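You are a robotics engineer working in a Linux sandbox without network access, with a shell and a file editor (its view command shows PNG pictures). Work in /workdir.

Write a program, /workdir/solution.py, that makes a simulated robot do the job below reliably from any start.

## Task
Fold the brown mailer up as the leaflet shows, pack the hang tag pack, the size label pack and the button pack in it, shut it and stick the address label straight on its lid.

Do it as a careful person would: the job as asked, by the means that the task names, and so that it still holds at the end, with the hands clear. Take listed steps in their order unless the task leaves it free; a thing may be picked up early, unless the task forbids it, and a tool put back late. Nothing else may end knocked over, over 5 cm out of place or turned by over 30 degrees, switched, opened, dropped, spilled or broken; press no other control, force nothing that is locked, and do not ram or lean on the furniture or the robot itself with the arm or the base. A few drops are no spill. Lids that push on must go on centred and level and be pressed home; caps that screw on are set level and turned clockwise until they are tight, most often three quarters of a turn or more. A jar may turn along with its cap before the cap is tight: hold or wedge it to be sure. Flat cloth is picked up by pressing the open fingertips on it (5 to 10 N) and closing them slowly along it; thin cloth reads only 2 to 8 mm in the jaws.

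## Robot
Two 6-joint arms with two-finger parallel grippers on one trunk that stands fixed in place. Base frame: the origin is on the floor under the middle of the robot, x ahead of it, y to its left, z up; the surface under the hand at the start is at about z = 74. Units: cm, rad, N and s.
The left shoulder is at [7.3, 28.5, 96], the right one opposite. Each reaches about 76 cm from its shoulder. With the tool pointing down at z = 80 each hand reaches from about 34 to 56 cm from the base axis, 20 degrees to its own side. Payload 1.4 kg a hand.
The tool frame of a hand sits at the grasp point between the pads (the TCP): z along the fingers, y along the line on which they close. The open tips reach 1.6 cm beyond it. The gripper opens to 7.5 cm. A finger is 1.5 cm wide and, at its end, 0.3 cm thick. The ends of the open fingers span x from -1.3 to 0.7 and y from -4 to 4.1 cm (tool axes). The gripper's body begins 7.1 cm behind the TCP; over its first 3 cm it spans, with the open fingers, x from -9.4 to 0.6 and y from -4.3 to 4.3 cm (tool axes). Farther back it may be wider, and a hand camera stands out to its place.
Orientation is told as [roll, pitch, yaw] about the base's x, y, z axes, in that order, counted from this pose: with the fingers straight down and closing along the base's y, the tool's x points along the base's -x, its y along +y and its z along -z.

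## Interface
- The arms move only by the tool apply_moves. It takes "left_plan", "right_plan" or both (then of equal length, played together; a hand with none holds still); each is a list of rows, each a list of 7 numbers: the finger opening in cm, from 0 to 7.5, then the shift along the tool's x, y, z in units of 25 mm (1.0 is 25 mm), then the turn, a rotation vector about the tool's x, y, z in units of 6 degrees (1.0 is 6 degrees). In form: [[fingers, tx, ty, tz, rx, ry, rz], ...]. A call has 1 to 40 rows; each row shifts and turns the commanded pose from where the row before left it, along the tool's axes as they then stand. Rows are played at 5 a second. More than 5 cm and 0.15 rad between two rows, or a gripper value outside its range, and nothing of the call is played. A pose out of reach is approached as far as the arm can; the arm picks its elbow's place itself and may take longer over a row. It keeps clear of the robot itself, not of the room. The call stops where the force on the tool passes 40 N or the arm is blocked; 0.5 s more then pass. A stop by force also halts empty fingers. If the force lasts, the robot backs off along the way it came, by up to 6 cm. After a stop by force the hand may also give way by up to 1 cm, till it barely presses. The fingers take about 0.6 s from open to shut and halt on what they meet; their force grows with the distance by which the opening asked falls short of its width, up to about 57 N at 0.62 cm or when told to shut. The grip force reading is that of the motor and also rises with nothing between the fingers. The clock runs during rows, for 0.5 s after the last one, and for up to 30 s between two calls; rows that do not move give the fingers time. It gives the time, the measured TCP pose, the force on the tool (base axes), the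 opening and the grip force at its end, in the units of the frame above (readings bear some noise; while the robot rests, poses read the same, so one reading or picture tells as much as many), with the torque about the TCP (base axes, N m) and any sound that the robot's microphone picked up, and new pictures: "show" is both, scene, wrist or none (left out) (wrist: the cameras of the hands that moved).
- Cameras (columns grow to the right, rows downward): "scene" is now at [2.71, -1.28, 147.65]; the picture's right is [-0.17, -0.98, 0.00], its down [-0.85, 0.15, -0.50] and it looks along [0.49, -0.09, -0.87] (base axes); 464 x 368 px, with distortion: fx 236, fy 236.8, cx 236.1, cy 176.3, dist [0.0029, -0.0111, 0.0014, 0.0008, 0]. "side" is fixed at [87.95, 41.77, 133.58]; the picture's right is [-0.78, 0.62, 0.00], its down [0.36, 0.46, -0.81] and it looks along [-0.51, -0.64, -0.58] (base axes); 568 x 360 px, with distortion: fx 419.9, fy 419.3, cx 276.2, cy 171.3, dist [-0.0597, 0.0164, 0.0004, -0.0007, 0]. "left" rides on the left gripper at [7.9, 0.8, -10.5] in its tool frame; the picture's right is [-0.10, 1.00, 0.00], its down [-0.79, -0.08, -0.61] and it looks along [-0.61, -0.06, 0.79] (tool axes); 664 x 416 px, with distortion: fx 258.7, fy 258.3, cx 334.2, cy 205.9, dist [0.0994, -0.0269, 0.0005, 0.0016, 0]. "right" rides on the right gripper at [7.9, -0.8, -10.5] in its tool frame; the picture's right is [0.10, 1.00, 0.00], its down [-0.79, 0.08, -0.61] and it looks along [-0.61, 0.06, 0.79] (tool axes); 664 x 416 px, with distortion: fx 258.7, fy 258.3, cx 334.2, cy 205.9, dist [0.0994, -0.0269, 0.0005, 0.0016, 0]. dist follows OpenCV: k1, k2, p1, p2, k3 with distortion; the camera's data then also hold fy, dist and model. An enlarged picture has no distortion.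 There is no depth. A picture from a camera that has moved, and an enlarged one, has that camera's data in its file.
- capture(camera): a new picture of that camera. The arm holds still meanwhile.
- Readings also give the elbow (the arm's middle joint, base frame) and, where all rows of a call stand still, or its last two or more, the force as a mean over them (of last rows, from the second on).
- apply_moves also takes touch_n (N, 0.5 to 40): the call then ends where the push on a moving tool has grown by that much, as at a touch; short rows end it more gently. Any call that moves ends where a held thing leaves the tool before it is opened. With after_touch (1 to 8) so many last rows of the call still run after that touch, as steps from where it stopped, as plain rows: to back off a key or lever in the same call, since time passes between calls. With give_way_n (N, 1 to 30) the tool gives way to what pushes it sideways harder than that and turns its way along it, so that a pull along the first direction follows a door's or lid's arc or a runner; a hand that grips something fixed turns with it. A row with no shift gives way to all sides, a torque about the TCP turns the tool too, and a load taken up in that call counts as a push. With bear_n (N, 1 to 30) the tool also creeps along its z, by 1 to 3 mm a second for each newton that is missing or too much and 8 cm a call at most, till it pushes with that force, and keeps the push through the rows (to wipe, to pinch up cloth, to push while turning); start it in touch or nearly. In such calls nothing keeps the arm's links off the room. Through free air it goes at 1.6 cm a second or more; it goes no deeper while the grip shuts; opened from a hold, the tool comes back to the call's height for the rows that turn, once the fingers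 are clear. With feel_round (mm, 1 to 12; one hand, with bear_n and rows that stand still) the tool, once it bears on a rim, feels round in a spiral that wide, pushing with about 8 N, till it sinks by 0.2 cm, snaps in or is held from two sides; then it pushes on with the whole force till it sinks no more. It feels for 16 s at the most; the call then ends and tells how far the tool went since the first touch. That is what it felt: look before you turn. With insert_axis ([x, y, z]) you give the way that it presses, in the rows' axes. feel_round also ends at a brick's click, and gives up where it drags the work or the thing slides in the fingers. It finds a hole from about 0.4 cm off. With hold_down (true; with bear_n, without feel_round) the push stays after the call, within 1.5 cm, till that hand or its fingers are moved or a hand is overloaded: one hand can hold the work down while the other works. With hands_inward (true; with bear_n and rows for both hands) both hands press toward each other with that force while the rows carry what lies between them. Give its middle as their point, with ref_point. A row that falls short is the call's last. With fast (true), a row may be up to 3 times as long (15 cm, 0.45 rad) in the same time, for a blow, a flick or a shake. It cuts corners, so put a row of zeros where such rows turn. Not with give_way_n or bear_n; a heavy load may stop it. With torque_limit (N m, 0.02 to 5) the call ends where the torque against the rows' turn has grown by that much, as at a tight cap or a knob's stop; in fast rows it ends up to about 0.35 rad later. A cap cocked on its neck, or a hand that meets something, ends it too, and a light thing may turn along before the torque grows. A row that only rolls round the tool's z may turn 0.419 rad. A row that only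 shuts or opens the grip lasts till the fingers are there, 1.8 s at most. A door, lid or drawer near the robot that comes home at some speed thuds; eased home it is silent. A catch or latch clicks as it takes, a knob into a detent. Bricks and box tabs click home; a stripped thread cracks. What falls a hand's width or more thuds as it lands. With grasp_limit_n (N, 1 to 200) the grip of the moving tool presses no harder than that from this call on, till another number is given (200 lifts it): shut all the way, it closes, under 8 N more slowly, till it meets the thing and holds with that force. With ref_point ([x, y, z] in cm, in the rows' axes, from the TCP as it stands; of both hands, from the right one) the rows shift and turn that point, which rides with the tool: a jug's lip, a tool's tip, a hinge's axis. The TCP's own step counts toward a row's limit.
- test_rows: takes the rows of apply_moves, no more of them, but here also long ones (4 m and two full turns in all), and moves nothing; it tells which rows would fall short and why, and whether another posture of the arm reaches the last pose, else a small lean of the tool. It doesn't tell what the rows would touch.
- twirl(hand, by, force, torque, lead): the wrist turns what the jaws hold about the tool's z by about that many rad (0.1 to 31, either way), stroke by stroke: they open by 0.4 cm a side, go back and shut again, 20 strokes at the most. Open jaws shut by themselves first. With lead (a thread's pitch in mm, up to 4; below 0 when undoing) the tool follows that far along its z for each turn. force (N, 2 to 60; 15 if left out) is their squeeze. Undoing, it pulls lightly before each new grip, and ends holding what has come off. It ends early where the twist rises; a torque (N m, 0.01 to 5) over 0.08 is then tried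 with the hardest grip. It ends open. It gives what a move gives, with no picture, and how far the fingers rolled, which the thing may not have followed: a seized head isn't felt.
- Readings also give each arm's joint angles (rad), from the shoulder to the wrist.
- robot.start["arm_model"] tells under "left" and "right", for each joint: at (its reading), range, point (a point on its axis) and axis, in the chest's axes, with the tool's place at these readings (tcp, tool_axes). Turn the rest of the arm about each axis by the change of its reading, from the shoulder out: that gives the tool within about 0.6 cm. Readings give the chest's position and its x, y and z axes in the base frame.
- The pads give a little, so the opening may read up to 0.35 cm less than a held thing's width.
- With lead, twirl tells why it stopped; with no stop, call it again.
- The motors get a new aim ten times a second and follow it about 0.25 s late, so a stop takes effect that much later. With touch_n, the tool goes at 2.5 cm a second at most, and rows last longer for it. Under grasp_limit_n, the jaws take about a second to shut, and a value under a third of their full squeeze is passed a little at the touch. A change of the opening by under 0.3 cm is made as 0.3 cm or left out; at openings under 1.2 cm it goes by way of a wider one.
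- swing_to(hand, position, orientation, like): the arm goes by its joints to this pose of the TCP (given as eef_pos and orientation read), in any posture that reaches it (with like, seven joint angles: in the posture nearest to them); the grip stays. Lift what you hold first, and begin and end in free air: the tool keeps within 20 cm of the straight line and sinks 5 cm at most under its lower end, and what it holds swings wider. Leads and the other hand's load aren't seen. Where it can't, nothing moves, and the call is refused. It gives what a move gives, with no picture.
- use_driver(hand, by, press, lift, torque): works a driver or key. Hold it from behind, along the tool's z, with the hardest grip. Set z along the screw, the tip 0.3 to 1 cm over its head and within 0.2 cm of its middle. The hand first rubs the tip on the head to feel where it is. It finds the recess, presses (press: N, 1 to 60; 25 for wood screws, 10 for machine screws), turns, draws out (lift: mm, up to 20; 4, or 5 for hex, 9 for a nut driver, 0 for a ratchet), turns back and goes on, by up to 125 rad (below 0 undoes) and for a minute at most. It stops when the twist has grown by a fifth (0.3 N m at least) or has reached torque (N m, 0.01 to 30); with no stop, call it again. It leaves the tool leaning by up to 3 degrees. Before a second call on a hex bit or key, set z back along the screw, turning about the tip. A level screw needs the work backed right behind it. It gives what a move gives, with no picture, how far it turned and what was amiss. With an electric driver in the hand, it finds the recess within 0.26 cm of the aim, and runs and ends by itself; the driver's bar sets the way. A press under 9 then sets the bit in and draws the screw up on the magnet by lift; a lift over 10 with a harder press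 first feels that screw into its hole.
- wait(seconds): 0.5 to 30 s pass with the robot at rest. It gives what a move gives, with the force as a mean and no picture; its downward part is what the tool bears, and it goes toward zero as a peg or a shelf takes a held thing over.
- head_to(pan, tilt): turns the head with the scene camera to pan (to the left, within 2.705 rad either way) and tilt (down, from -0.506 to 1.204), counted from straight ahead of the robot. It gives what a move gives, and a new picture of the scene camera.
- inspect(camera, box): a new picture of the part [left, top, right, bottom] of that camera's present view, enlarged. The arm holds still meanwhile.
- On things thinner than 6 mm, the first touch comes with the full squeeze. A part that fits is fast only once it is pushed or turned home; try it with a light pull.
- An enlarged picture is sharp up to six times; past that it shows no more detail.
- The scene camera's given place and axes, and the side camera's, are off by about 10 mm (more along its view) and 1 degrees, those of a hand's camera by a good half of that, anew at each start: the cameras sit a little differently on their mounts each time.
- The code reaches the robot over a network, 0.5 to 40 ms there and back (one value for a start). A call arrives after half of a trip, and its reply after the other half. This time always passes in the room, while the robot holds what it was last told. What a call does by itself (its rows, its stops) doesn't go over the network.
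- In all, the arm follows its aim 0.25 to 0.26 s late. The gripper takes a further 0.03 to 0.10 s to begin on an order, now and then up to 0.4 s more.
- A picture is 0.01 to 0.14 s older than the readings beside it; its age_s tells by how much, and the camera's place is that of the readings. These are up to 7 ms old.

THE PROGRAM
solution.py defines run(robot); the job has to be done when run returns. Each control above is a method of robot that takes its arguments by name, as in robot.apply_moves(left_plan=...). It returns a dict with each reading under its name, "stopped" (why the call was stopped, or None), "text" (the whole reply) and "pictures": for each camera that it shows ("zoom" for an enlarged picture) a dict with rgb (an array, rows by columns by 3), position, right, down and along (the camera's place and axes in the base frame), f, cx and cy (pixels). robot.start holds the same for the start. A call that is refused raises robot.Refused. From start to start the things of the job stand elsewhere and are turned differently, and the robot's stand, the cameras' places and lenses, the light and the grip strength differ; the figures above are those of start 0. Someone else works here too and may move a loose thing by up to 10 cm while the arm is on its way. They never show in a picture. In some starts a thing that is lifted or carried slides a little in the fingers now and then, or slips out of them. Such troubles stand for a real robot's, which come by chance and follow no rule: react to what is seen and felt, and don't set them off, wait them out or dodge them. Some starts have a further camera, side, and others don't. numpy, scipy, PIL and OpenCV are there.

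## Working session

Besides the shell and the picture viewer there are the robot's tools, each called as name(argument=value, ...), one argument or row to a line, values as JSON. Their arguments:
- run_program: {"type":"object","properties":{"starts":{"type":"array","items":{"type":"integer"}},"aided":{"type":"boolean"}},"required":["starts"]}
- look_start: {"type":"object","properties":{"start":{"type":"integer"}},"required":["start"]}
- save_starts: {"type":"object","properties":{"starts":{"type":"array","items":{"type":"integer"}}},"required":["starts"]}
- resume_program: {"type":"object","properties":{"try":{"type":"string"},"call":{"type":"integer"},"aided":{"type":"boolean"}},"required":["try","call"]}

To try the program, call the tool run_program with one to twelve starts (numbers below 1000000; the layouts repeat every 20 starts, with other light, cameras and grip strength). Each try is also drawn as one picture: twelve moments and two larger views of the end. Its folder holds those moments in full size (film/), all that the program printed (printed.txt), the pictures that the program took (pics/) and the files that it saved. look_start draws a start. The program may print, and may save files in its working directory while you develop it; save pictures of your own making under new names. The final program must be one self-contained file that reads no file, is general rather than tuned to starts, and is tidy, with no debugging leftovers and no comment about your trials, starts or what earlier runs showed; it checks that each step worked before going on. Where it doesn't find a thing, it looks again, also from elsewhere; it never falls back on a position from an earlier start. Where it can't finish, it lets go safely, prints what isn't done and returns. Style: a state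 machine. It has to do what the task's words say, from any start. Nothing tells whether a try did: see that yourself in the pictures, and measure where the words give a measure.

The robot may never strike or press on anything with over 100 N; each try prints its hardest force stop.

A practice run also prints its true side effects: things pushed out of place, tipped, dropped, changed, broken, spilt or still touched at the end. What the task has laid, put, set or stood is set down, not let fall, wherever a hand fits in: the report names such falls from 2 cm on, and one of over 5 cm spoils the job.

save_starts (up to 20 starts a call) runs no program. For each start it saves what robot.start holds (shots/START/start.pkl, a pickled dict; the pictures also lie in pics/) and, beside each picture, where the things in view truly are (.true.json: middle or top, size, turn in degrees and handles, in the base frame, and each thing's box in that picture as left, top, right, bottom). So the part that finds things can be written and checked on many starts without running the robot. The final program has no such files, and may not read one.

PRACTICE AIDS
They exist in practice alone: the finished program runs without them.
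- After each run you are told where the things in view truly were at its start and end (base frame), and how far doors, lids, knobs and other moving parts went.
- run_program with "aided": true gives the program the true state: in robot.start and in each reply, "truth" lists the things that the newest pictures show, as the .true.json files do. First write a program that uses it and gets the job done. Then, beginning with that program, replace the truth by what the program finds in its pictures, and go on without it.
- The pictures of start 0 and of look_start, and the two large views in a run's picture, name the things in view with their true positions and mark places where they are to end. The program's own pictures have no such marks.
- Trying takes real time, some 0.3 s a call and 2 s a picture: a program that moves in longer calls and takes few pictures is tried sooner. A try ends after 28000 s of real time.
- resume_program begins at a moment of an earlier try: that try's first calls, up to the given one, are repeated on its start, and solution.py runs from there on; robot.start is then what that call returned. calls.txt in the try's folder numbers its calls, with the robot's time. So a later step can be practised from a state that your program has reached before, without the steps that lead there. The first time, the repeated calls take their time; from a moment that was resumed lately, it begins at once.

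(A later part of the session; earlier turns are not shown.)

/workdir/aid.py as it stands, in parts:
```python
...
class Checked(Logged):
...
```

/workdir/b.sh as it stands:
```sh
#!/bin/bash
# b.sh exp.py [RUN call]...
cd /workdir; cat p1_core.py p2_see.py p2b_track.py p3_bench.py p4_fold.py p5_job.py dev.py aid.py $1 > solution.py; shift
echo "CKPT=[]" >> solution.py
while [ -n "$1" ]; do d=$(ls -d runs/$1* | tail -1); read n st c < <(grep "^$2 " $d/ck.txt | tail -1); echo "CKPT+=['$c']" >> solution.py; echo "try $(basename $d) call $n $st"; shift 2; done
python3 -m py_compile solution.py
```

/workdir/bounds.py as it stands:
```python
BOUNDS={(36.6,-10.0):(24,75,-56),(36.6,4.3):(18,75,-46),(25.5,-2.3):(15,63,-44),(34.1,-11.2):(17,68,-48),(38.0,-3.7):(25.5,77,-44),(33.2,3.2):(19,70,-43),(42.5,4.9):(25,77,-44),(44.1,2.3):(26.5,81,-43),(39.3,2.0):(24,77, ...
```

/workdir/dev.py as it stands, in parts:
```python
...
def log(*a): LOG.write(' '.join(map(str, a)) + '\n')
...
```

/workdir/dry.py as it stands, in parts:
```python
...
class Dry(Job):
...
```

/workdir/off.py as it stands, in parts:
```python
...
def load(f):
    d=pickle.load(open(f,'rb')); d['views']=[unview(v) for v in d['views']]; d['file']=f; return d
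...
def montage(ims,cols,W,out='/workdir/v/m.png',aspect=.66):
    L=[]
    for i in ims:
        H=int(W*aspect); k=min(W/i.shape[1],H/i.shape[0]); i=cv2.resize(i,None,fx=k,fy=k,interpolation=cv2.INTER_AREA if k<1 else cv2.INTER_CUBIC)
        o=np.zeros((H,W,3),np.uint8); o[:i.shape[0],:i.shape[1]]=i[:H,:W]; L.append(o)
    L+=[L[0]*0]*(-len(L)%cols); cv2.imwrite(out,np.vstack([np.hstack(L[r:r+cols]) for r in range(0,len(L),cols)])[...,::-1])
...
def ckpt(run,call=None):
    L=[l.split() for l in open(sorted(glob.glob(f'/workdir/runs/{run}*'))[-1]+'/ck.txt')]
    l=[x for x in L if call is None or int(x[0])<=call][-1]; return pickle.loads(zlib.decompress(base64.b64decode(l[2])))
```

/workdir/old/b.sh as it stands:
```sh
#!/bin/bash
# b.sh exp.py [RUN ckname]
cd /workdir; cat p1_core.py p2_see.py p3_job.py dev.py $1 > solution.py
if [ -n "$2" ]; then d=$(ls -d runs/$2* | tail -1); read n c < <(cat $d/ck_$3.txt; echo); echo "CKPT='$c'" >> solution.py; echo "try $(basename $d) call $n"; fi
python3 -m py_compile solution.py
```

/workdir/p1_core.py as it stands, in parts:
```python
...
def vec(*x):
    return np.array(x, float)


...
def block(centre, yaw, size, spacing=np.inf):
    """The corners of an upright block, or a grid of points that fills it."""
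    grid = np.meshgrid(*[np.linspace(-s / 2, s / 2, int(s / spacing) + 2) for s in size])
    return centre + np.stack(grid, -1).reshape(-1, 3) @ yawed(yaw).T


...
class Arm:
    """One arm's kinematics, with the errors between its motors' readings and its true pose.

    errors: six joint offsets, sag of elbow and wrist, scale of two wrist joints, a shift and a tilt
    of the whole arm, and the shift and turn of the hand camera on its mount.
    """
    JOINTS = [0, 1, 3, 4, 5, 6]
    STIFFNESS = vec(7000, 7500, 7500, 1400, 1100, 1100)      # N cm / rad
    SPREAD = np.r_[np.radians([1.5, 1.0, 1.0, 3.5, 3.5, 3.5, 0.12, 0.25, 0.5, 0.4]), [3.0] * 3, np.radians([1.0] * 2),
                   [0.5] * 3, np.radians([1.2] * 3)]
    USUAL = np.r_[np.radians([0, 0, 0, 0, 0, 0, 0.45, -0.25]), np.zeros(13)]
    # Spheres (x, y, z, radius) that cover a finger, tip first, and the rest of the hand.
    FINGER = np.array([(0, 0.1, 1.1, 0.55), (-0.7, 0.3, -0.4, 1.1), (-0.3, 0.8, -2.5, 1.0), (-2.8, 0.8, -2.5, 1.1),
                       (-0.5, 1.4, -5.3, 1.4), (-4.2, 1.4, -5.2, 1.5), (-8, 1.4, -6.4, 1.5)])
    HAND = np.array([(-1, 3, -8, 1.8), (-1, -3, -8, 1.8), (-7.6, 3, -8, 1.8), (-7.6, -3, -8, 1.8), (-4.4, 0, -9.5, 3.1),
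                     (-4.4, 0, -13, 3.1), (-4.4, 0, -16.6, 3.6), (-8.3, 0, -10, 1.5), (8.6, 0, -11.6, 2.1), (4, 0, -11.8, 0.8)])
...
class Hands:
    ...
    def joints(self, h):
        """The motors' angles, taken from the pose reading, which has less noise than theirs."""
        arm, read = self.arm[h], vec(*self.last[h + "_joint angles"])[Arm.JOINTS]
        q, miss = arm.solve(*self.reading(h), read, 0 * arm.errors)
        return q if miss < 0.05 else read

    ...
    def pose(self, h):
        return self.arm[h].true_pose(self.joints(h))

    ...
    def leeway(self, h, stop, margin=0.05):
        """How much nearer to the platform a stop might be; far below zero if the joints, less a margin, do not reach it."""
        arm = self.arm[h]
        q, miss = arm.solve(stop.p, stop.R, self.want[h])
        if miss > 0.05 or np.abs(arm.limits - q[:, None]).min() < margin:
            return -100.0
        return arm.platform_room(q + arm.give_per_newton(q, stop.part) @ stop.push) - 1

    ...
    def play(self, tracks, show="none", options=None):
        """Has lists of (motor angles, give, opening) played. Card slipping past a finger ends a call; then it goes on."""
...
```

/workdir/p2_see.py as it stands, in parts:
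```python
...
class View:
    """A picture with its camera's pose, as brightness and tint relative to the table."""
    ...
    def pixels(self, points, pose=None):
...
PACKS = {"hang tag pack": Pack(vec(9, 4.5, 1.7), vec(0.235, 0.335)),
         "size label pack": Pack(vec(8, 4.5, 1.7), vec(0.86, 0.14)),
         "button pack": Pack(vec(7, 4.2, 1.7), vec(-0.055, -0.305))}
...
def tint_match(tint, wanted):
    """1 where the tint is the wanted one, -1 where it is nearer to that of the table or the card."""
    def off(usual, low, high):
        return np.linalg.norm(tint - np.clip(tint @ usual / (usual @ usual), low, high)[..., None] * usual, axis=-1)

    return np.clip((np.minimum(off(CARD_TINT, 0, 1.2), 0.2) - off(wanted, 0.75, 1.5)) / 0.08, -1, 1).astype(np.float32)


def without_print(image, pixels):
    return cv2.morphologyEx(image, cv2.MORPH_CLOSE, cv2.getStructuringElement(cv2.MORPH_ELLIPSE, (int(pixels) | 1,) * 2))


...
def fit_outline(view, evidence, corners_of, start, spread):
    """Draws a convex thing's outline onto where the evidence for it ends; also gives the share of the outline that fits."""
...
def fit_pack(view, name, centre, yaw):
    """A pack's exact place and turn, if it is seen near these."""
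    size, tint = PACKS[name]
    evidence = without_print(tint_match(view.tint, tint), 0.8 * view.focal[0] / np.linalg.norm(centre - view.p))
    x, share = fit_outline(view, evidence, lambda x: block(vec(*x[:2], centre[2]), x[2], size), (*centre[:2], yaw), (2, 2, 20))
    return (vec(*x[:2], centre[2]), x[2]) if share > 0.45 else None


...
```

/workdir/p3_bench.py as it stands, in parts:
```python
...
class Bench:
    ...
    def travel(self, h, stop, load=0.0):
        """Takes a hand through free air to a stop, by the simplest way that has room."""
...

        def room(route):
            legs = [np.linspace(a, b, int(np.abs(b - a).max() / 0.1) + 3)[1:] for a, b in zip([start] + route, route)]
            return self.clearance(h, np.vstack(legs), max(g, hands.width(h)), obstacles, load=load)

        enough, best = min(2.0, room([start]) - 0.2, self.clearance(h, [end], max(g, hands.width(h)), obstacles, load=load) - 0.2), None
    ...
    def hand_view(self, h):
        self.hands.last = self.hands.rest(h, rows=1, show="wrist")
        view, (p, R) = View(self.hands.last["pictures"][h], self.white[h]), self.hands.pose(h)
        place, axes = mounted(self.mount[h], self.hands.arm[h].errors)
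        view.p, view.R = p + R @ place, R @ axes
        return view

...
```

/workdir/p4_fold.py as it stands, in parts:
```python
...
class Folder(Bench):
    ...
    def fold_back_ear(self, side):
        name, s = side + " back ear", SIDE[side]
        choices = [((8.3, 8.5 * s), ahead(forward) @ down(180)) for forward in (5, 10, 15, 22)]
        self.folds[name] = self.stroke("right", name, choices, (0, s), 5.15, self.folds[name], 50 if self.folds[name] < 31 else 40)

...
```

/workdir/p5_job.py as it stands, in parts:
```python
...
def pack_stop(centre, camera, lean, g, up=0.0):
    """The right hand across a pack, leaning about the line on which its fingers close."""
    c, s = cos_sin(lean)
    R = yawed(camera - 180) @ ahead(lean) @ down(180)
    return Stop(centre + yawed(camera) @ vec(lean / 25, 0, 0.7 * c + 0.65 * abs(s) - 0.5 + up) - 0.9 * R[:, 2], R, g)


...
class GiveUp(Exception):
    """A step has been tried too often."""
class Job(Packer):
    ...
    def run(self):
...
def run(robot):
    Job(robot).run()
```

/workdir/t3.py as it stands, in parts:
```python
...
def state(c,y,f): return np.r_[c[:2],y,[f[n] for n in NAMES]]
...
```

View /workdir/v/m.png

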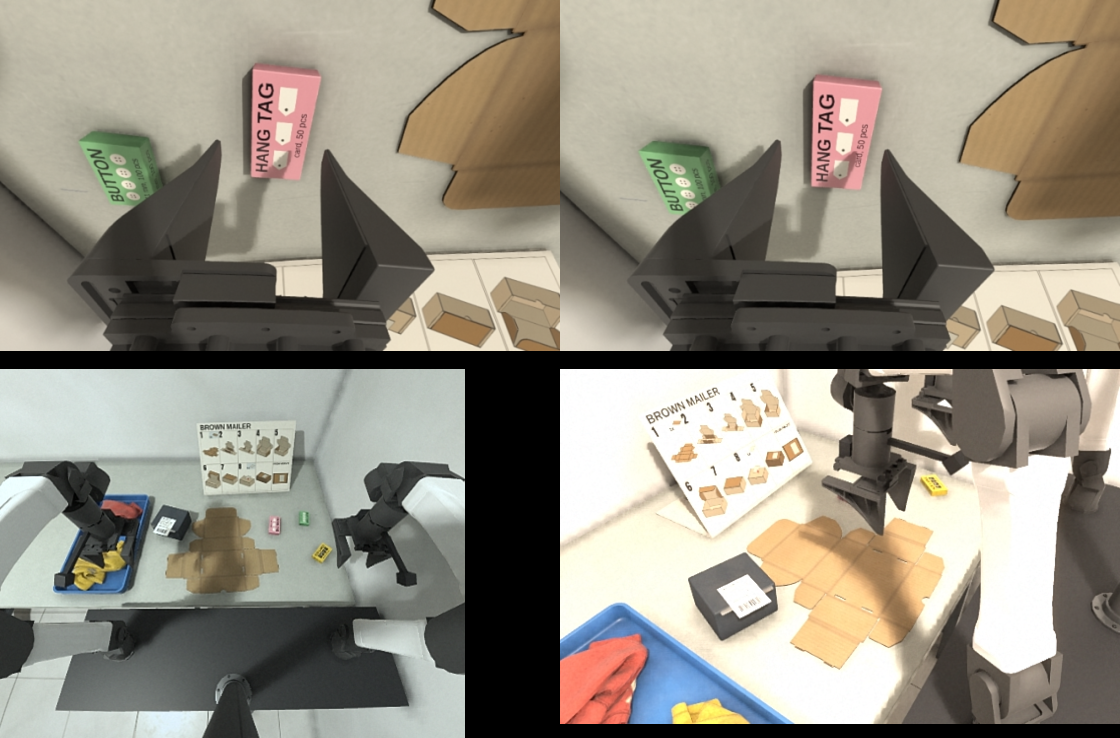

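```bash
cd /workdir && sed -n 78,152p p2_see.py; cat > t15.py <<'E'
from off import *
import off
d=ckpt('117_start121',90); W=d['job']['white']['right']; print(W)
ims=[]
for n in ('107_right','185_right'):
    j=json.load(open(f'runs/117_start121/pics/{n}.json')); j['rgb']=cv2.imread(f'runs/117_start121/pics/{n}.png')[...,::-1].copy()
    v=View(j,W); c,y=d['job']['packs']['hang tag pack']; size,tint=PACKS['hang tag pack']
    ev=without_print(tint_match(v.tint,tint),0.8*v.focal[0]/np.linalg.norm(c-v.p))
    x,sh=fit_outline(v,ev,lambda x:block(vec(*x[:2],c[2]),x[2],size),(*c[:2],y),(2,2,20)); print(x,sh, v.tint[100,360],v.tint[190,345])
    im=np.dstack([(ev*127+127).astype(np.uint8)]*3)
    for cc,col in ((block(c,y,size),(255,0,0)),(block(vec(*x[:2],c[2]),x[2],size),(0,255,0))):
        cv2.polylines(im,[cv2.convexHull(v.pixels(cc).astype(np.int32))],True,col)
    ims.append(im)
montage(ims,2,560)
E
python3 t15.py
```

```text
def sample(image, xy):
    flat = xy.reshape(xy.shape[0], -1, 2).astype(np.float32)
    out = cv2.remap(image, flat[..., 0], flat[..., 1], cv2.INTER_LINEAR, borderMode=cv2.BORDER_REPLICATE)
    return out.reshape(xy.shape[:-1] + image.shape[2:])


class View:
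    """A picture with its camera's pose, as brightness and tint relative to the table."""

    def __init__(self, picture, white=None):
        self.rgb = picture["rgb"]
        self.size = vec(self.rgb.shape[1], self.rgb.shape[0])
        self.p = vec(*picture["position"])
        self.R = Rotation.from_matrix(np.array([picture["right"], picture["down"], picture["along"]]).T).as_matrix()
        self.focal = vec(picture["f"], picture.get("fy", picture["f"]))
        self.middle = vec(picture["cx"], picture["cy"])
        self.lens = vec(*picture.get("dist", [0] * 5))
        log = np.log(cv2.GaussianBlur(self.rgb.astype(np.float32), (0, 0), 0.8) + 4)
        self.light = log.mean(-1)
        tint = np.stack([log[..., 0] - log[..., 2], log[..., 0] - log[..., 1]], -1)
        self.white = self.table_tint(tint) if white is None else white
        self.tint = (tint - self.white).astype(np.float32)

    def table_tint(self, tint):
        spots = np.mgrid[30:60:0.5, -40:20:0.5, TABLE:TABLE + 1].reshape(3, -1).T
        pixels = self.pixels(spots[self.shows(spots)])
        light, tint = sample(self.light, pixels), sample(tint, pixels)
        tint = tint[light > np.percentile(light, 60)]
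        return np.median(tint[tint[:, 0] < np.percentile(tint[:, 0], 10) + 0.15], 0)

    def pixels(self, points, pose=None):
        p, R = pose or (self.p, self.R)
        d = (points - p) @ R
        depth = np.maximum(d[..., 2], 1e-3)
        x, y = np.clip(d[..., 0] / depth, -1.6, 1.6), np.clip(d[..., 1] / depth, -1.2, 1.2)
        k1, k2, p1, p2, k3 = self.lens
        r = x * x + y * y
        gain = 1 + r * (k1 + r * (k2 + r * k3))
        bent = [x * gain + 2 * p1 * x * y + p2 * (r + 2 * x * x), y * gain + p1 * (r + 2 * y * y) + 2 * p2 * x * y]
        return np.stack(bent, -1) * self.focal + self.middle

    def shows(self, points, border=2):
        pixels = self.pixels(points)
        return ((pixels > border) & (pixels < self.size - 1 - border)).all(-1) & ((points - self.p) @ self.R[:, 2] > 1)

    def rays(self, pixels):
        """Directions in the camera's own axes."""
        K = np.array([[self.focal[0], 0, self.middle[0]], [0, self.focal[1], self.middle[1]], [0, 0, 1]])
        flat = cv2.undistortPoints(np.asarray(pixels, float).reshape(-1, 1, 2), K, self.lens)[:, 0]
        return np.c_[flat, np.ones(len(flat))]

    def on_level(self, pixels, z):
        d = self.rays(pixels) @ self.R.T
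        return self.p + d * ((z - self.p[2]) / np.minimum(d[:, 2], -0.02))[:, None]

    def brown(self):
        off = self.tint - CARD_TINT
        mask = ((off[..., 0] > -0.22) & (off[..., 0] < 0.25) & (abs(off[..., 1] - 0.42 * off[..., 0]) < 0.08)).astype(np.uint8)
        return cv2.morphologyEx(cv2.morphologyEx(mask, cv2.MORPH_OPEN, np.ones((3, 3))), cv2.MORPH_CLOSE, np.ones((3, 3)))

    def card_rim(self):
        """Rays to where the largest stretches of card end against the table."""
        count, labels, stats, _ = cv2.connectedComponentsWithStats(self.brown())
        if count < 2:
            return np.zeros((0, 3))
        area = stats[1:, cv2.CC_STAT_AREA]
        mask = np.isin(labels, 1 + np.flatnonzero(area > 0.2 * area.max())).astype(np.uint8)
        rim = np.vstack([c[:, 0] for c in cv2.findContours(mask, cv2.RETR_EXTERNAL, cv2.CHAIN_APPROX_NONE)[0]])[::2].astype(float)
        soft = cv2.GaussianBlur(mask.astype(np.float32), (0, 0), 2)
        out = -np.stack([sample(cv2.Sobel(soft, -1, 1, 0), rim), sample(cv2.Sobel(soft, -1, 0, 1), rim)], -1)
        out /= np.linalg.norm(out, axis=1)[:, None] + 1e-9
        beyond = rim + 5 * out
        free = ((rim > 4) & (rim < self.size - 5)).all(1) & (sample(self.tint, beyond)[:, 0] < 0.15)
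        free &= sample(self.light, beyond) > sample(self.light, rim - 6 * out) - 0.1
        return self.rays((rim + 0.5 * out)[free]) if free.any() else np.zeros((0, 3))
[0.13 0.03]
[ 56.53 -18.23 174.83] 0.5261514913451149 [0.24 0.36] [0.23 0.33]
[ 56.1  -17.97 174.31] 0.3320695360558208 [0.26 0.36] [0.29 0.38]
```

View /workdir/v/m.png

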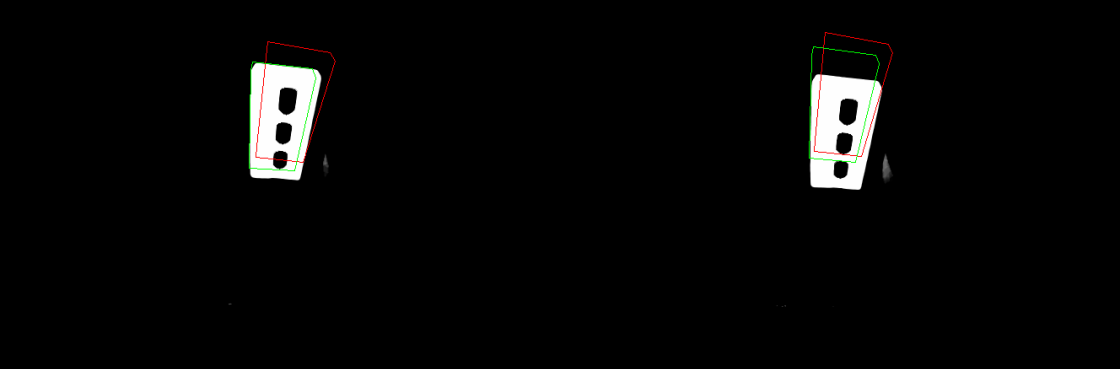

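```bash
cd /workdir && cat > t16.py <<'E'
import sys
args=sys.argv[1:]; sys.argv=sys.argv[:1]
from dry import *
for n in map(int,args):
    j=Dry(n); M={}; play=j.hands.play
    def pl(tracks,*a):
        names=[f.name for f in traceback.extract_stack() if f.filename[:2] in('p4','p5') and f.name not in('run',)]
        k='/'.join(names[1:3] or names)
        for h,t in tracks.items(): M[k+' '+h[0]]=min(M.get(k+' '+h[0],9),min(x[0][2]+x[1][2] for x in t))
        return play(tracks,*a)
    j.hands.play=pl; j.run(); print(n,j.state.name,{k:round(float(v),2) for k,v in M.items() if v<1.15})
E
python3 t16.py 1 3 4 5 6 8 10 12 0 2 7 9 11 13 14 17 15 16 18 19
```

```text
1 DONE {'moved_to_place/<genexpr> r': 0.92, 'moved_to_place r': 1.12, 'fold_back_ear/stroke r': 0.4, 'do_back_ears r': 1.14, 'raise_front/stroke r': 1.14, 'crease_outer_wall l': 1.1, 'hold_back_up l': 0.98, 'pack/take_pack r': 0.55, 'pack r': 0.63, 'do_lid r': 1.08, 'shut_lid r': 1.07, 'stick_label/label_in_fingers r': 1.06, 'stick_label r': 1.06}
3 DONE {'fold_back_ear/stroke r': 0.52, 'crease_outer_wall l': 1.13, 'hold_back_up l': 0.98, 'pack/take_pack r': 1.04, 'pack r': 1.08, 'do_lid r': 1.08, 'shut_lid r': 1.07, 'stick_label/label_in_fingers r': 1.06, 'stick_label r': 1.06}
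4 DONE {'moved_to_place/slide_blank l': 0.86, 'fold_back_ear/stroke r': 0.4, 'do_back_ears r': 1.14, 'raise_front/stroke r': 1.14, 'crease_outer_wall l': 1.1, 'hold_back_up l': 0.98, 'pack/take_pack r': 0.19, 'pack r': 0.59, 'shift_pack/take_pack r': 0.24, 'shift_pack r': 0.45, 'do_lid r': 1.08, 'shut_lid r': 1.07, 'stick_label/label_in_fingers r': 1.06, 'stick_label r': 1.06}
5 DONE {'moved_to_place/<genexpr> r': 0.47, 'moved_to_place r': 0.68, 'fold_back_ear/stroke r': 0.39, 'do_back_ears r': 1.13, 'raise_front/stroke r': 1.14, 'crease_outer_wall l': 1.1, 'hold_back_up l': 0.98, 'pack/take_pack r': 0.59, 'pack r': 0.37, 'do_lid r': 1.08, 'shut_lid r': 1.07, 'stick_label/label_in_fingers r': 1.06, 'stick_label r': 1.06}
6 DONE {'moved_to_place/<genexpr> r': 0.45, 'moved_to_place r': 0.59, 'fold_back_ear/stroke r': 0.39, 'do_back_ears r': 1.13, 'raise_front/stroke r': 1.14, 'crease_outer_wall l': 1.1, 'hold_back_up l': 0.98, 'pack/take_pack r': 0.44, 'pack r': 0.25, 'do_lid r': 1.08, 'shut_lid r': 1.07, 'stick_label/label_in_fingers r': 1.06, 'stick_label r': 1.06}
8 DONE {'fold_back_ear/stroke r': 0.4, 'do_back_ears r': 1.14, 'raise_front/stroke r': 1.14, 'crease_outer_wall l': 1.1, 'hold_back_up l': 0.98, 'pack/take_pack r': 0.55, 'pack r': 0.63, 'shift_pack/take_pack r': 0.55, 'shift_pack r': 0.62, 'do_lid r': 1.08, 'shut_lid r': 1.07, 'stick_label/label_in_fingers r': 1.06, 'stick_label r': 1.06}
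10 DONE {'moved_to_place/<genexpr> r': 0.66, 'moved_to_place r': 0.69, 'fold_back_ear/stroke r': 0.11, 'do_back_ears r': 1.14, 'crease_outer_wall l': 1.07, 'hold_back_up/take_ear l': 1.14, 'hold_back_up l': 0.98, 'pack/take_pack r': 0.59, 'pack r': 0.38, 'do_lid r': 1.08, 'shut_lid r': 1.07, 'stick_label/label_in_fingers r': 1.06, 'stick_label r': 1.06}
12 DONE {'moved_to_place/<genexpr> r': 0.16, 'moved_to_place/slide_blank l': 1.0, 'fold_back_ear/stroke r': 0.4, 'do_back_ears r': 1.14, 'raise_front/stroke r': 1.14, 'crease_outer_wall l': 1.1, 'hold_back_up l': 0.98, 'pack/take_pack r': 1.03, 'pack r': 1.07, 'do_lid r': 1.08, 'shut_lid r': 1.07, 'stick_label/label_in_fingers r': 1.06, 'stick_label r': 1.06}
0 DONE {'fold_back_ear/stroke r': 0.52, 'crease_outer_wall l': 1.06, 'hold_back_up l': 0.98, 'pack/take_pack r': 0.97, 'pack r': 1.01, 'do_lid r': 1.08, 'shut_lid r': 1.07, 'stick_label/label_in_fingers r': 1.06, 'stick_label r': 1.06}
2 DONE {'fold_back_ear/stroke r': 0.55, 'hold_back_up l': 0.98, 'pack/take_pack r': 0.03, 'do_lid r': 1.08, 'shut_lid r': 1.07, 'stick_label/label_in_fingers r': 1.06, 'stick_label r': 1.06}
7 DONE {'moved_to_place/<genexpr> r': 0.54, 'fold_back_ear/stroke r': 0.39, 'do_back_ears r': 1.13, 'raise_front/stroke r': 1.14, 'crease_outer_wall l': 1.1, 'hold_back_up l': 0.98, 'pack/take_pack r': 0.96, 'pack r': 1.0, 'do_lid r': 1.08, 'shut_lid r': 1.07, 'stick_label/label_in_fingers r': 1.06, 'stick_label r': 1.06}
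9 DONE {'moved_to_place/<genexpr> r': 0.56, 'moved_to_place r': 0.59, 'fold_back_ear/stroke r': 0.4, 'do_back_ears r': 1.14, 'raise_front/stroke r': 1.14, 'crease_outer_wall l': 1.1, 'hold_back_up l': 0.98, 'pack/take_pack r': 0.45, 'pack r': 0.25, 'do_lid r': 1.08, 'shut_lid r': 1.07, 'stick_label/label_in_fingers r': 1.06, 'stick_label r': 1.06}
11 DONE {'moved_to_place/<genexpr> r': 0.62, 'moved_to_place l': 0.89, 'moved_to_place r': 0.65, 'moved_to_place/slide_blank l': 0.89, 'moved_to_place/slide_blank r': 0.68, 'fold_back_ear/stroke r': 0.4, 'do_back_ears r': 1.14, 'raise_front/stroke r': 1.14, 'crease_outer_wall l': 1.1, 'hold_back_up l': 0.98, 'pack/take_pack r': 0.54, 'pack r': 0.62, 'shift_pack/take_pack r': 0.57, 'shift_pack r': 0.67, 'do_lid r': 1.08, 'shut_lid r': 1.07, 'stick_label/label_in_fingers r': 1.06, 'stick_label r': 1.06}
13 DONE {'moved_to_place/<genexpr> r': 0.66, 'moved_to_place r': 0.69, 'fold_back_ear/stroke r': 0.4, 'do_back_ears r': 1.14, 'raise_front/stroke r': 1.14, 'crease_outer_wall l': 1.1, 'hold_back_up l': 0.98, 'pack/take_pack r': 0.59, 'pack r': 0.37, 'do_lid r': 1.08, 'shut_lid r': 1.08, 'stick_label/label_in_fingers r': 1.06, 'stick_label r': 1.06}
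14 DONE {'fold_back_ear/stroke r': 0.11, 'do_back_ears r': 1.14, 'crease_outer_wall l': 1.07, 'hold_back_up/take_ear l': 1.14, 'hold_back_up l': 0.98, 'pack/take_pack r': 0.44, 'pack r': 0.25, 'shift_pack/take_pack r': 0.87, 'shift_pack r': 0.89, 'do_lid r': 1.08, 'shut_lid r': 1.07, 'stick_label/label_in_fingers r': 1.06, 'stick_label r': 1.06}
17 DONE {'moved_to_place/<genexpr> r': 0.96, 'fold_back_ear/stroke r': 0.39, 'do_back_ears r': 1.13, 'raise_front/stroke r': 1.14, 'crease_outer_wall l': 1.1, 'hold_back_up l': 0.98, 'pack/take_pack r': 0.9, 'pack r': 0.93, 'do_lid r': 1.08, 'shut_lid r': 1.07, 'stick_label/label_in_fingers r': 1.06, 'stick_label r': 1.06}
15 DONE {'fold_back_ear/stroke r': 0.41, 'do_back_ears r': 1.14, 'raise_front/stroke r': 1.14, 'crease_outer_wall l': 1.1, 'hold_back_up l': 0.98, 'pack/take_pack r': 0.77, 'pack r': 0.83, 'do_lid r': 1.08, 'shut_lid r': 1.07, 'stick_label/label_in_fingers r': 1.06, 'stick_label r': 1.06}
16 DONE {'moved_to_place/<genexpr> r': 0.24, 'fold_back_ear/stroke r': 0.4, 'do_back_ears r': 1.13, 'raise_front/stroke r': 1.14, 'crease_outer_wall l': 1.1, 'hold_back_up l': 0.98, 'pack/take_pack r': 0.98, 'pack r': 0.9, 'do_lid r': 1.08, 'shut_lid r': 1.07, 'stick_label/label_in_fingers r': 1.06, 'stick_label r': 1.06}
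18 DONE {'moved_to_place/<genexpr> r': 0.62, 'fold_back_ear/stroke r': 0.4, 'do_back_ears r': 1.14, 'raise_front/stroke r': 1.14, 'crease_outer_wall l': 1.1, 'hold_back_up l': 0.98, 'pack/take_pack r': 0.54, 'pack r': 0.62, 'do_lid r': 1.08, 'shut_lid r': 1.07, 'stick_label/label_in_fingers r': 1.06, 'stick_label r': 1.06}
19 DONE {'moved_to_place/<genexpr> r': 0.79, 'fold_back_ear/stroke r': 0.4, 'do_back_ears r': 1.14, 'raise_front/stroke r': 1.14, 'crease_outer_wall l': 1.1, 'hold_back_up l': 0.98, 'pack/take_pack r': 0.97, 'pack r': 1.01, 'do_lid r': 1.08, 'shut_lid r': 1.07, 'stick_label/label_in_fingers r': 1.06, 'stick_label r': 1.06}
```

```bash
cd /workdir && cat > x.py <<'E'
TESTROWS = 0
def run(robot):
    s = Checked(robot); H = s.hands; name = 'hang tag pack'; c, y = s.packs[name]
    for lean in (10, 5, 2, 0):
        stop = pack_stop(c, y, lean, 6.5, 6)
        try: s.travel('right', stop)
        except Trouble as t: log(t)
        log('lean', lean, 'want', H.want['right'], H.last['text'][:100].replace('\n', ' '))
        for k in range(4):
            log('   ', H.last['time_s'], H.joints('right') - H.want['right'], H.pose('right')[0] - stop.p, H.last['right_contact_force'])
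            v = s.hand_view('right'); log('      ', fit_pack(v, name, c, y))
    s.travel('right', pack_stop(c, y, 20, 6.5, 6))
E
./b.sh x.py 117_start121 90
```

```text
try 117_start121 call 90 PLACE
```

resume_program(
  try="117_start121",
  call=90,
  aided=true,
)

```text
start 121: the program ran to its end; ended at 126 s after 26 calls; force stops 0; side effects: none; picture: runs/118_start121/film.png
truly, at the start (base frame, cm): brown mailer middle [36.6, 4.3, 74.1], turned -87.0 degrees; hang tag pack middle [54.5, -18.2, 74.8], turned 172.0 degrees; brown mailer inside top [37.0, 4.3, 74.3], turned -87.0 degrees; size label pack middle [40.6, -36.2, 74.8], turned -42.0 degrees; button pack middle [58.3, -32.1, 74.8], turned 170.0 degrees; address label middle [49.5, 27.3, 81.5], turned -107.0 degrees; brown mailer left front ear middle [27.4, 14.8, 74.1], turned to -0.0 degrees (shut 90.0, open 0.0); brown mailer front wall middle [27.9, 3.8, 74.1], turned to 0.0 degrees (shut 90.0, open 0.0); brown mailer left outer wall middle [36.0, 16.3, 74.1], turned to -0.0 degrees (shut 90.0, open 0.0); brown mailer left wall top middle [35.9, 19.7, 74.1], turned to 0.0 degrees (shut 90.0, open 0.0); brown mailer right inner wall middle [37.6, -14.6, 74.1], turned to 0.0 degrees (shut 90.0, open 0.0); brown mailer left inner wall middle [35.7, 23.2, 74.1], turned to 0.0 degrees (shut 90.0, open 0.0); brown mailer left back ear middle [44.7, 15.7, 74.1], turned to 0.0 degrees (shut 90.0, open 0.0); brown mailer back wall middle [45.4, 4.7, 74.1], turned to -0.0 degrees (shut 90.0, open 0.0); brown mailer right wall top middle [37.4, -11.2, 74.1], turned to 0.0 degrees (shut 90.0, open 0.0); brown mailer right front ear middle [28.5, -7.1, 74.1], turned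 to -0.0 degrees (shut 90.0, open 0.0)
truly, at the end (base frame, cm): brown mailer middle [36.6, 4.3, 74.1], turned -87.0 degrees; hang tag pack middle [54.5, -18.2, 74.8], turned 172.0 degrees; brown mailer inside top [37.0, 4.3, 74.3], turned -87.0 degrees; size label pack middle [40.6, -36.2, 74.8], turned -42.0 degrees; button pack middle [58.3, -32.1, 74.8], turned 170.0 degrees; address label middle [49.5, 27.3, 81.5], turned -107.0 degrees; brown mailer right lid wing middle [54.6, -4.9, 74.1], turned to 0.0 degrees (shut 90.0, open 0.0); brown mailer right back ear middle [45.8, -6.3, 74.1], turned to 0.0 degrees (shut 90.0, open 0.0); brown mailer right inner wall middle [37.6, -14.6, 74.1], turned to 0.0 degrees (shut 90.0, open 0.0); brown mailer right wall top middle [37.4, -11.2, 74.1], turned to 0.0 degrees (shut 90.0, open 0.0); brown mailer right outer wall middle [37.2, -7.7, 74.1], turned to -0.0 degrees (shut 90.0, open 0.0); brown mailer lid middle [54.0, 5.1, 74.1], turned to -0.0 degrees (shut 90.0, open 0.0); brown mailer tuck flap middle [62.3, 5.5, 74.1], turned to -0.0 degrees (shut 90.0, open 0.0); brown mailer back wall middle [45.4, 4.7, 74.1], turned to -0.0 degrees (shut 90.0, open 0.0); mailer leaflet middle [83.9, -6.3, 87.3], turned -87.0 degrees; brown mailer left inner wall middle [35.7, 23.2, 74.1], turned to 0.0 degrees (shut 90.0, open 0.0)
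truly, parts that move: brown mailer left front ear turns from 90 (shut) to 0 (open) degrees: -0 at the start, -0 to -0 on the way, -0 at the end; brown mailer front wall turns from 90 (shut) to 0 (open) degrees: 0 at the start, 0 to 0 on the way, 0 at the end; brown mailer left outer wall turns from 90 (shut) to 0 (open) degrees: -0 at the start, -0 to -0 on the way, -0 at the end; brown mailer left wall top turns from 90 (shut) to 0 (open) degrees: 0 at the start, 0 to 0 on the way, 0 at the end; brown mailer right inner wall turns from 90 (shut) to 0 (open) degrees: 0 at the start, 0 to 0 on the way, 0 at the end; brown mailer left inner wall turns from 90 (shut) to 0 (open) degrees: 0 at the start, 0 to 0 on the way, 0 at the end; brown mailer left back ear turns from 90 (shut) to 0 (open) degrees: 0 at the start, 0 to 0 on the way, 0 at the end; brown mailer back wall turns from 90 (shut) to 0 (open) degrees: -0 at the start, -0 to -0 on the way, -0 at the end
```

```bash
cd /workdir; cat runs/118*/log.txt | cut -c1-200
```

```text
RESUME 90 103.3 103.4
lean 10 want [0.24 0.94 1.06 0.92 1.63 0.3 ] time_s: 106.7 left_eef_pos: [24.27, 30.23, 100.14] left_orientation: [0.019, -0.012, -0.025] left_co
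    106.7 [-0. -0.  0.  0. -0. -0.] [ 0.04 -0.05  0.13] [-0.3, 0.0, 0.2]
       (array([ 55.5 , -17.05,  74.85]), np.float64(172.19171503230848))
    107.5 [-0. -0.  0.  0. -0. -0.] [ 0.04 -0.05  0.14] [-0.2, 0.1, -1.1]
       (array([ 55.49, -17.05,  74.85]), np.float64(172.1796626461683))
    108.2 [-0. -0.  0.  0. -0. -0.] [ 0.04 -0.05  0.13] [-0.2, -0.4, 0.4]
       (array([ 55.5 , -17.05,  74.85]), np.float64(172.16030047426597))
    109.0 [-0. -0.  0.  0. -0. -0.] [ 0.04 -0.05  0.13] [-1.3, -1.2, 0.5]
       (array([ 55.5 , -17.06,  74.85]), np.float64(172.16902778007645))
lean 5 want [0.23 1.07 0.82 1.11 1.6  0.3 ] time_s: 111.3 left_eef_pos: [24.28, 30.24, 100.15] left_orientation: [0.019, -0.012, -0.025] left_co
    111.3 [ 0.01 -0.01  0.02 -0.01  0.    0.  ] [-0.22  0.16 -0.07] [-3.8, -1.2, -0.7]
       (array([ 55.68, -17.27,  74.85]), np.float64(171.92580196201067))
    112.1 [ 0.01 -0.01  0.02 -0.01  0.    0.  ] [-0.19  0.16 -0.04] [-3.9, -0.7, 0.0]
       (array([ 55.67, -17.27,  74.85]), np.float64(171.9142454007215))
    112.9 [ 0.01 -0.01  0.02 -0.01  0.    0.  ] [-0.19  0.16 -0.04] [-3.2, -0.6, -0.6]
       (array([ 55.67, -17.27,  74.85]), np.float64(171.9319917941048))
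    113.6 [ 0.01 -0.01  0.02 -0.01  0.    0.  ] [-0.18  0.16 -0.04] [-3.2, -1.3, -1.0]
       (array([ 55.67, -17.27,  74.85]), np.float64(171.9334034928334))
lean 2 want [0.22 1.17 0.63 1.25 1.58 0.29] time_s: 116.0 left_eef_pos: [24.28, 30.24, 100.15] left_orientation: [0.019, -0.012, -0.025] left_co
    116.0 [ 0.   -0.   -0.01  0.    0.    0.  ] [0.15 0.09 0.21] [-1.9, -0.7, 1.1]
       (array([ 55.98, -17.1 ,  74.85]), np.float64(172.15108562616265))
    116.8 [ 0.    0.   -0.01  0.    0.    0.  ] [0.16 0.09 0.22] [-0.9, 0.4, 0.3]
       (array([ 55.98, -17.1 ,  74.85]), np.float64(172.15886094031887))
    117.6 [ 0.    0.   -0.01  0.    0.    0.  ] [0.16 0.09 0.22] [-1.3, -0.2, -0.3]
       (array([ 55.98, -17.1 ,  74.85]), np.float64(172.13122759967086))
    118.4 [ 0.    0.   -0.01  0.    0.    0.  ] [0.16 0.09 0.22] [-1.7, -0.7, -0.2]
       (array([ 55.98, -17.1 ,  74.85]), np.float64(172.13917165290482))
lean 0 want [0.21 1.28 0.42 1.38 1.57 0.29] time_s: 120.7 left_eef_pos: [24.28, 30.24, 100.15] left_orientation: [0.021, -0.012, -0.023] left_co
    120.7 [ 0.   -0.04  0.06 -0.05  0.    0.  ] [0.54 0.22 0.59] [-5.9, -1.3, -0.8]
       (array([ 56.51, -17.06,  74.85]), np.float64(171.87214205875858))
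    121.4 [ 0.   -0.04  0.05 -0.05  0.    0.01] [0.71 0.27 0.77] [-5.7, -0.3, -1.2]
       (array([ 56.52, -17.06,  74.85]), np.float64(171.8761113940009))
    122.2 [ 0.   -0.04  0.05 -0.05  0.    0.01] [0.72 0.27 0.77] [-6.1, 0.0, 0.6]
       (array([ 56.52, -17.04,  74.85]), np.float64(171.86790766167914))
    123.0 [ 0.   -0.05  0.06 -0.06  0.    0.01] [0.72 0.27 0.77] [-5.4, -0.8, -1.0]
       (array([ 56.51, -17.04,  74.85]), np.float64(171.88331971744907))
```

```bash
cd /workdir && cat > t17.py <<'E'
import sys
args=sys.argv[1:]; sys.argv=sys.argv[:1]
from dry import *
for n in map(int,args):
    j=Dry(n); play=j.hands.play; print('==',n)
    def pl(tracks,*a):
        st=[f for f in traceback.extract_stack() if f.filename[:2] in('p4','p5') and f.name not in('run',)]
        if any(f.name=='fold_back_ear' for f in st):
            e=[x[0][2]+x[1][2] for x in tracks.get('right',[])]
            if e and min(e)<.8: print(st[-1].lineno,'%.0f %.0f'%(j.folds['right back ear'],j.folds['left back ear']),np.round([e[0],min(e),e[-1]],2))
        if any(f.name=='raise_front' for f in st): raise GiveUp('x')
        return play(tracks,*a)
    j.hands.play=pl
    try: j.run()
    except GiveUp: pass
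E
python3 t17.py 1 10 | cut -c1-100
```

```text
== 1
124 0 0 [1.54 0.79 0.79]
126 0 0 [0.79 0.79 0.87]
113 84 0 [2.11 0.49 0.49]
114 84 0 [0.49 0.4  0.61]
119 84 0 [0.61 0.61 0.74]
124 84 0 [0.74 0.74 1.86]
113 84 20 [2.11 0.48 0.48]
114 84 20 [0.48 0.48 0.74]
119 84 20 [0.74 0.74 0.83]
Gave up x. Not done: raising the front wall; folding the front ears; creasing the outer walls; locki
== 10
113 83 0 [2.11 0.35 0.35]
114 83 0 [0.35 0.11 0.11]
119 83 0 [0.11 0.11 0.67]
124 83 0 [0.67 0.67 1.83]
113 83 20 [2.11 0.3  0.3 ]
114 83 20 [0.3  0.3  0.67]
119 83 20 [0.67 0.67 0.78]
124 83 20 [0.78 0.78 1.82]
Gave up x. Not done: raising the front wall; folding the front ears; creasing the outer walls; locki
```

```bash
cd /workdir && python3 - <<'E'
import re
def sub(f,a,b,n=1):
    s=open(f).read(); assert s.count(a)>=1,(f,a); open(f,'w').write(s.replace(a,b) if n==0 else s.replace(a,b,n))
sub('p1_core.py',"""    STIFFNESS = vec(""","""    STRAIGHTEST = 0.6                    # with a straighter elbow the tool's place and force are poorly known
    STIFFNESS = vec(""")
sub('p1_core.py',"if miss > 0.05 or np.abs(arm.limits - q[:, None]).min() < margin:","if miss > 0.05 or min(np.abs(arm.limits - q[:, None]).min(), q[2] - arm.STRAIGHTEST) < margin:")
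sub('p3_bench.py',"""        def room(route):
""","""        def room(route):
            if any(q[2] < arm.STRAIGHTEST for q in route[:-1]):
                return -np.inf
""")
sub('p4_fold.py',"for forward in (5, 10, 15, 22)]","for forward in (5, 8, 11, 15, 22)]")
E
cat > ed.py <<'E'
def sub(f,a,b,n=1):
    s=open(f).read(); assert s.count(a)>=1,(f,a); open(f,'w').write(s.replace(a,b) if n==0 else s.replace(a,b,n))
def between(f,a,b,new):
    s=open(f).read(); i=s.index(a); j=s.index(b,i) if b else len(s); open(f,'w').write(s[:i]+new+s[j:])
E
(python3 t16.py 0 1 2 3 4 5 6 7 8 9 > v/a.txt &  python3 t16.py 10 11 12 13 14 15 16 17 18 19 > v/b.txt; wait); cat v/a.txt v/b.txt | python3 -c "
import sys,re
for l in sys.stdin: print(re.sub(r\"'[^']*': (0\.[7-9]\d*|1\.\d*),? ?\",'',l.strip())[:250])"
```

```text
0 DONE {}
1 DONE {}
2 DONE {'fold_back_ear/stroke r': 0.62, }
3 DONE {}
4 DONE {}
5 DONE {'pack r': 0.65, }
6 DONE {'moved_to_place/<genexpr> r': 0.62, }
7 DONE {}
8 DONE {'pack r': 0.68, }
9 DONE {}
10 DONE {'pack r': 0.65, }
11 DONE {'moved_to_place/slide_blank r': 0.68, 'shift_pack r': 0.67, }
12 DONE {}
13 DONE {'pack r': 0.65, }
14 DONE {}
15 DONE {}
16 DONE {}
17 DONE {}
18 DONE {}
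19 DONE {}
```

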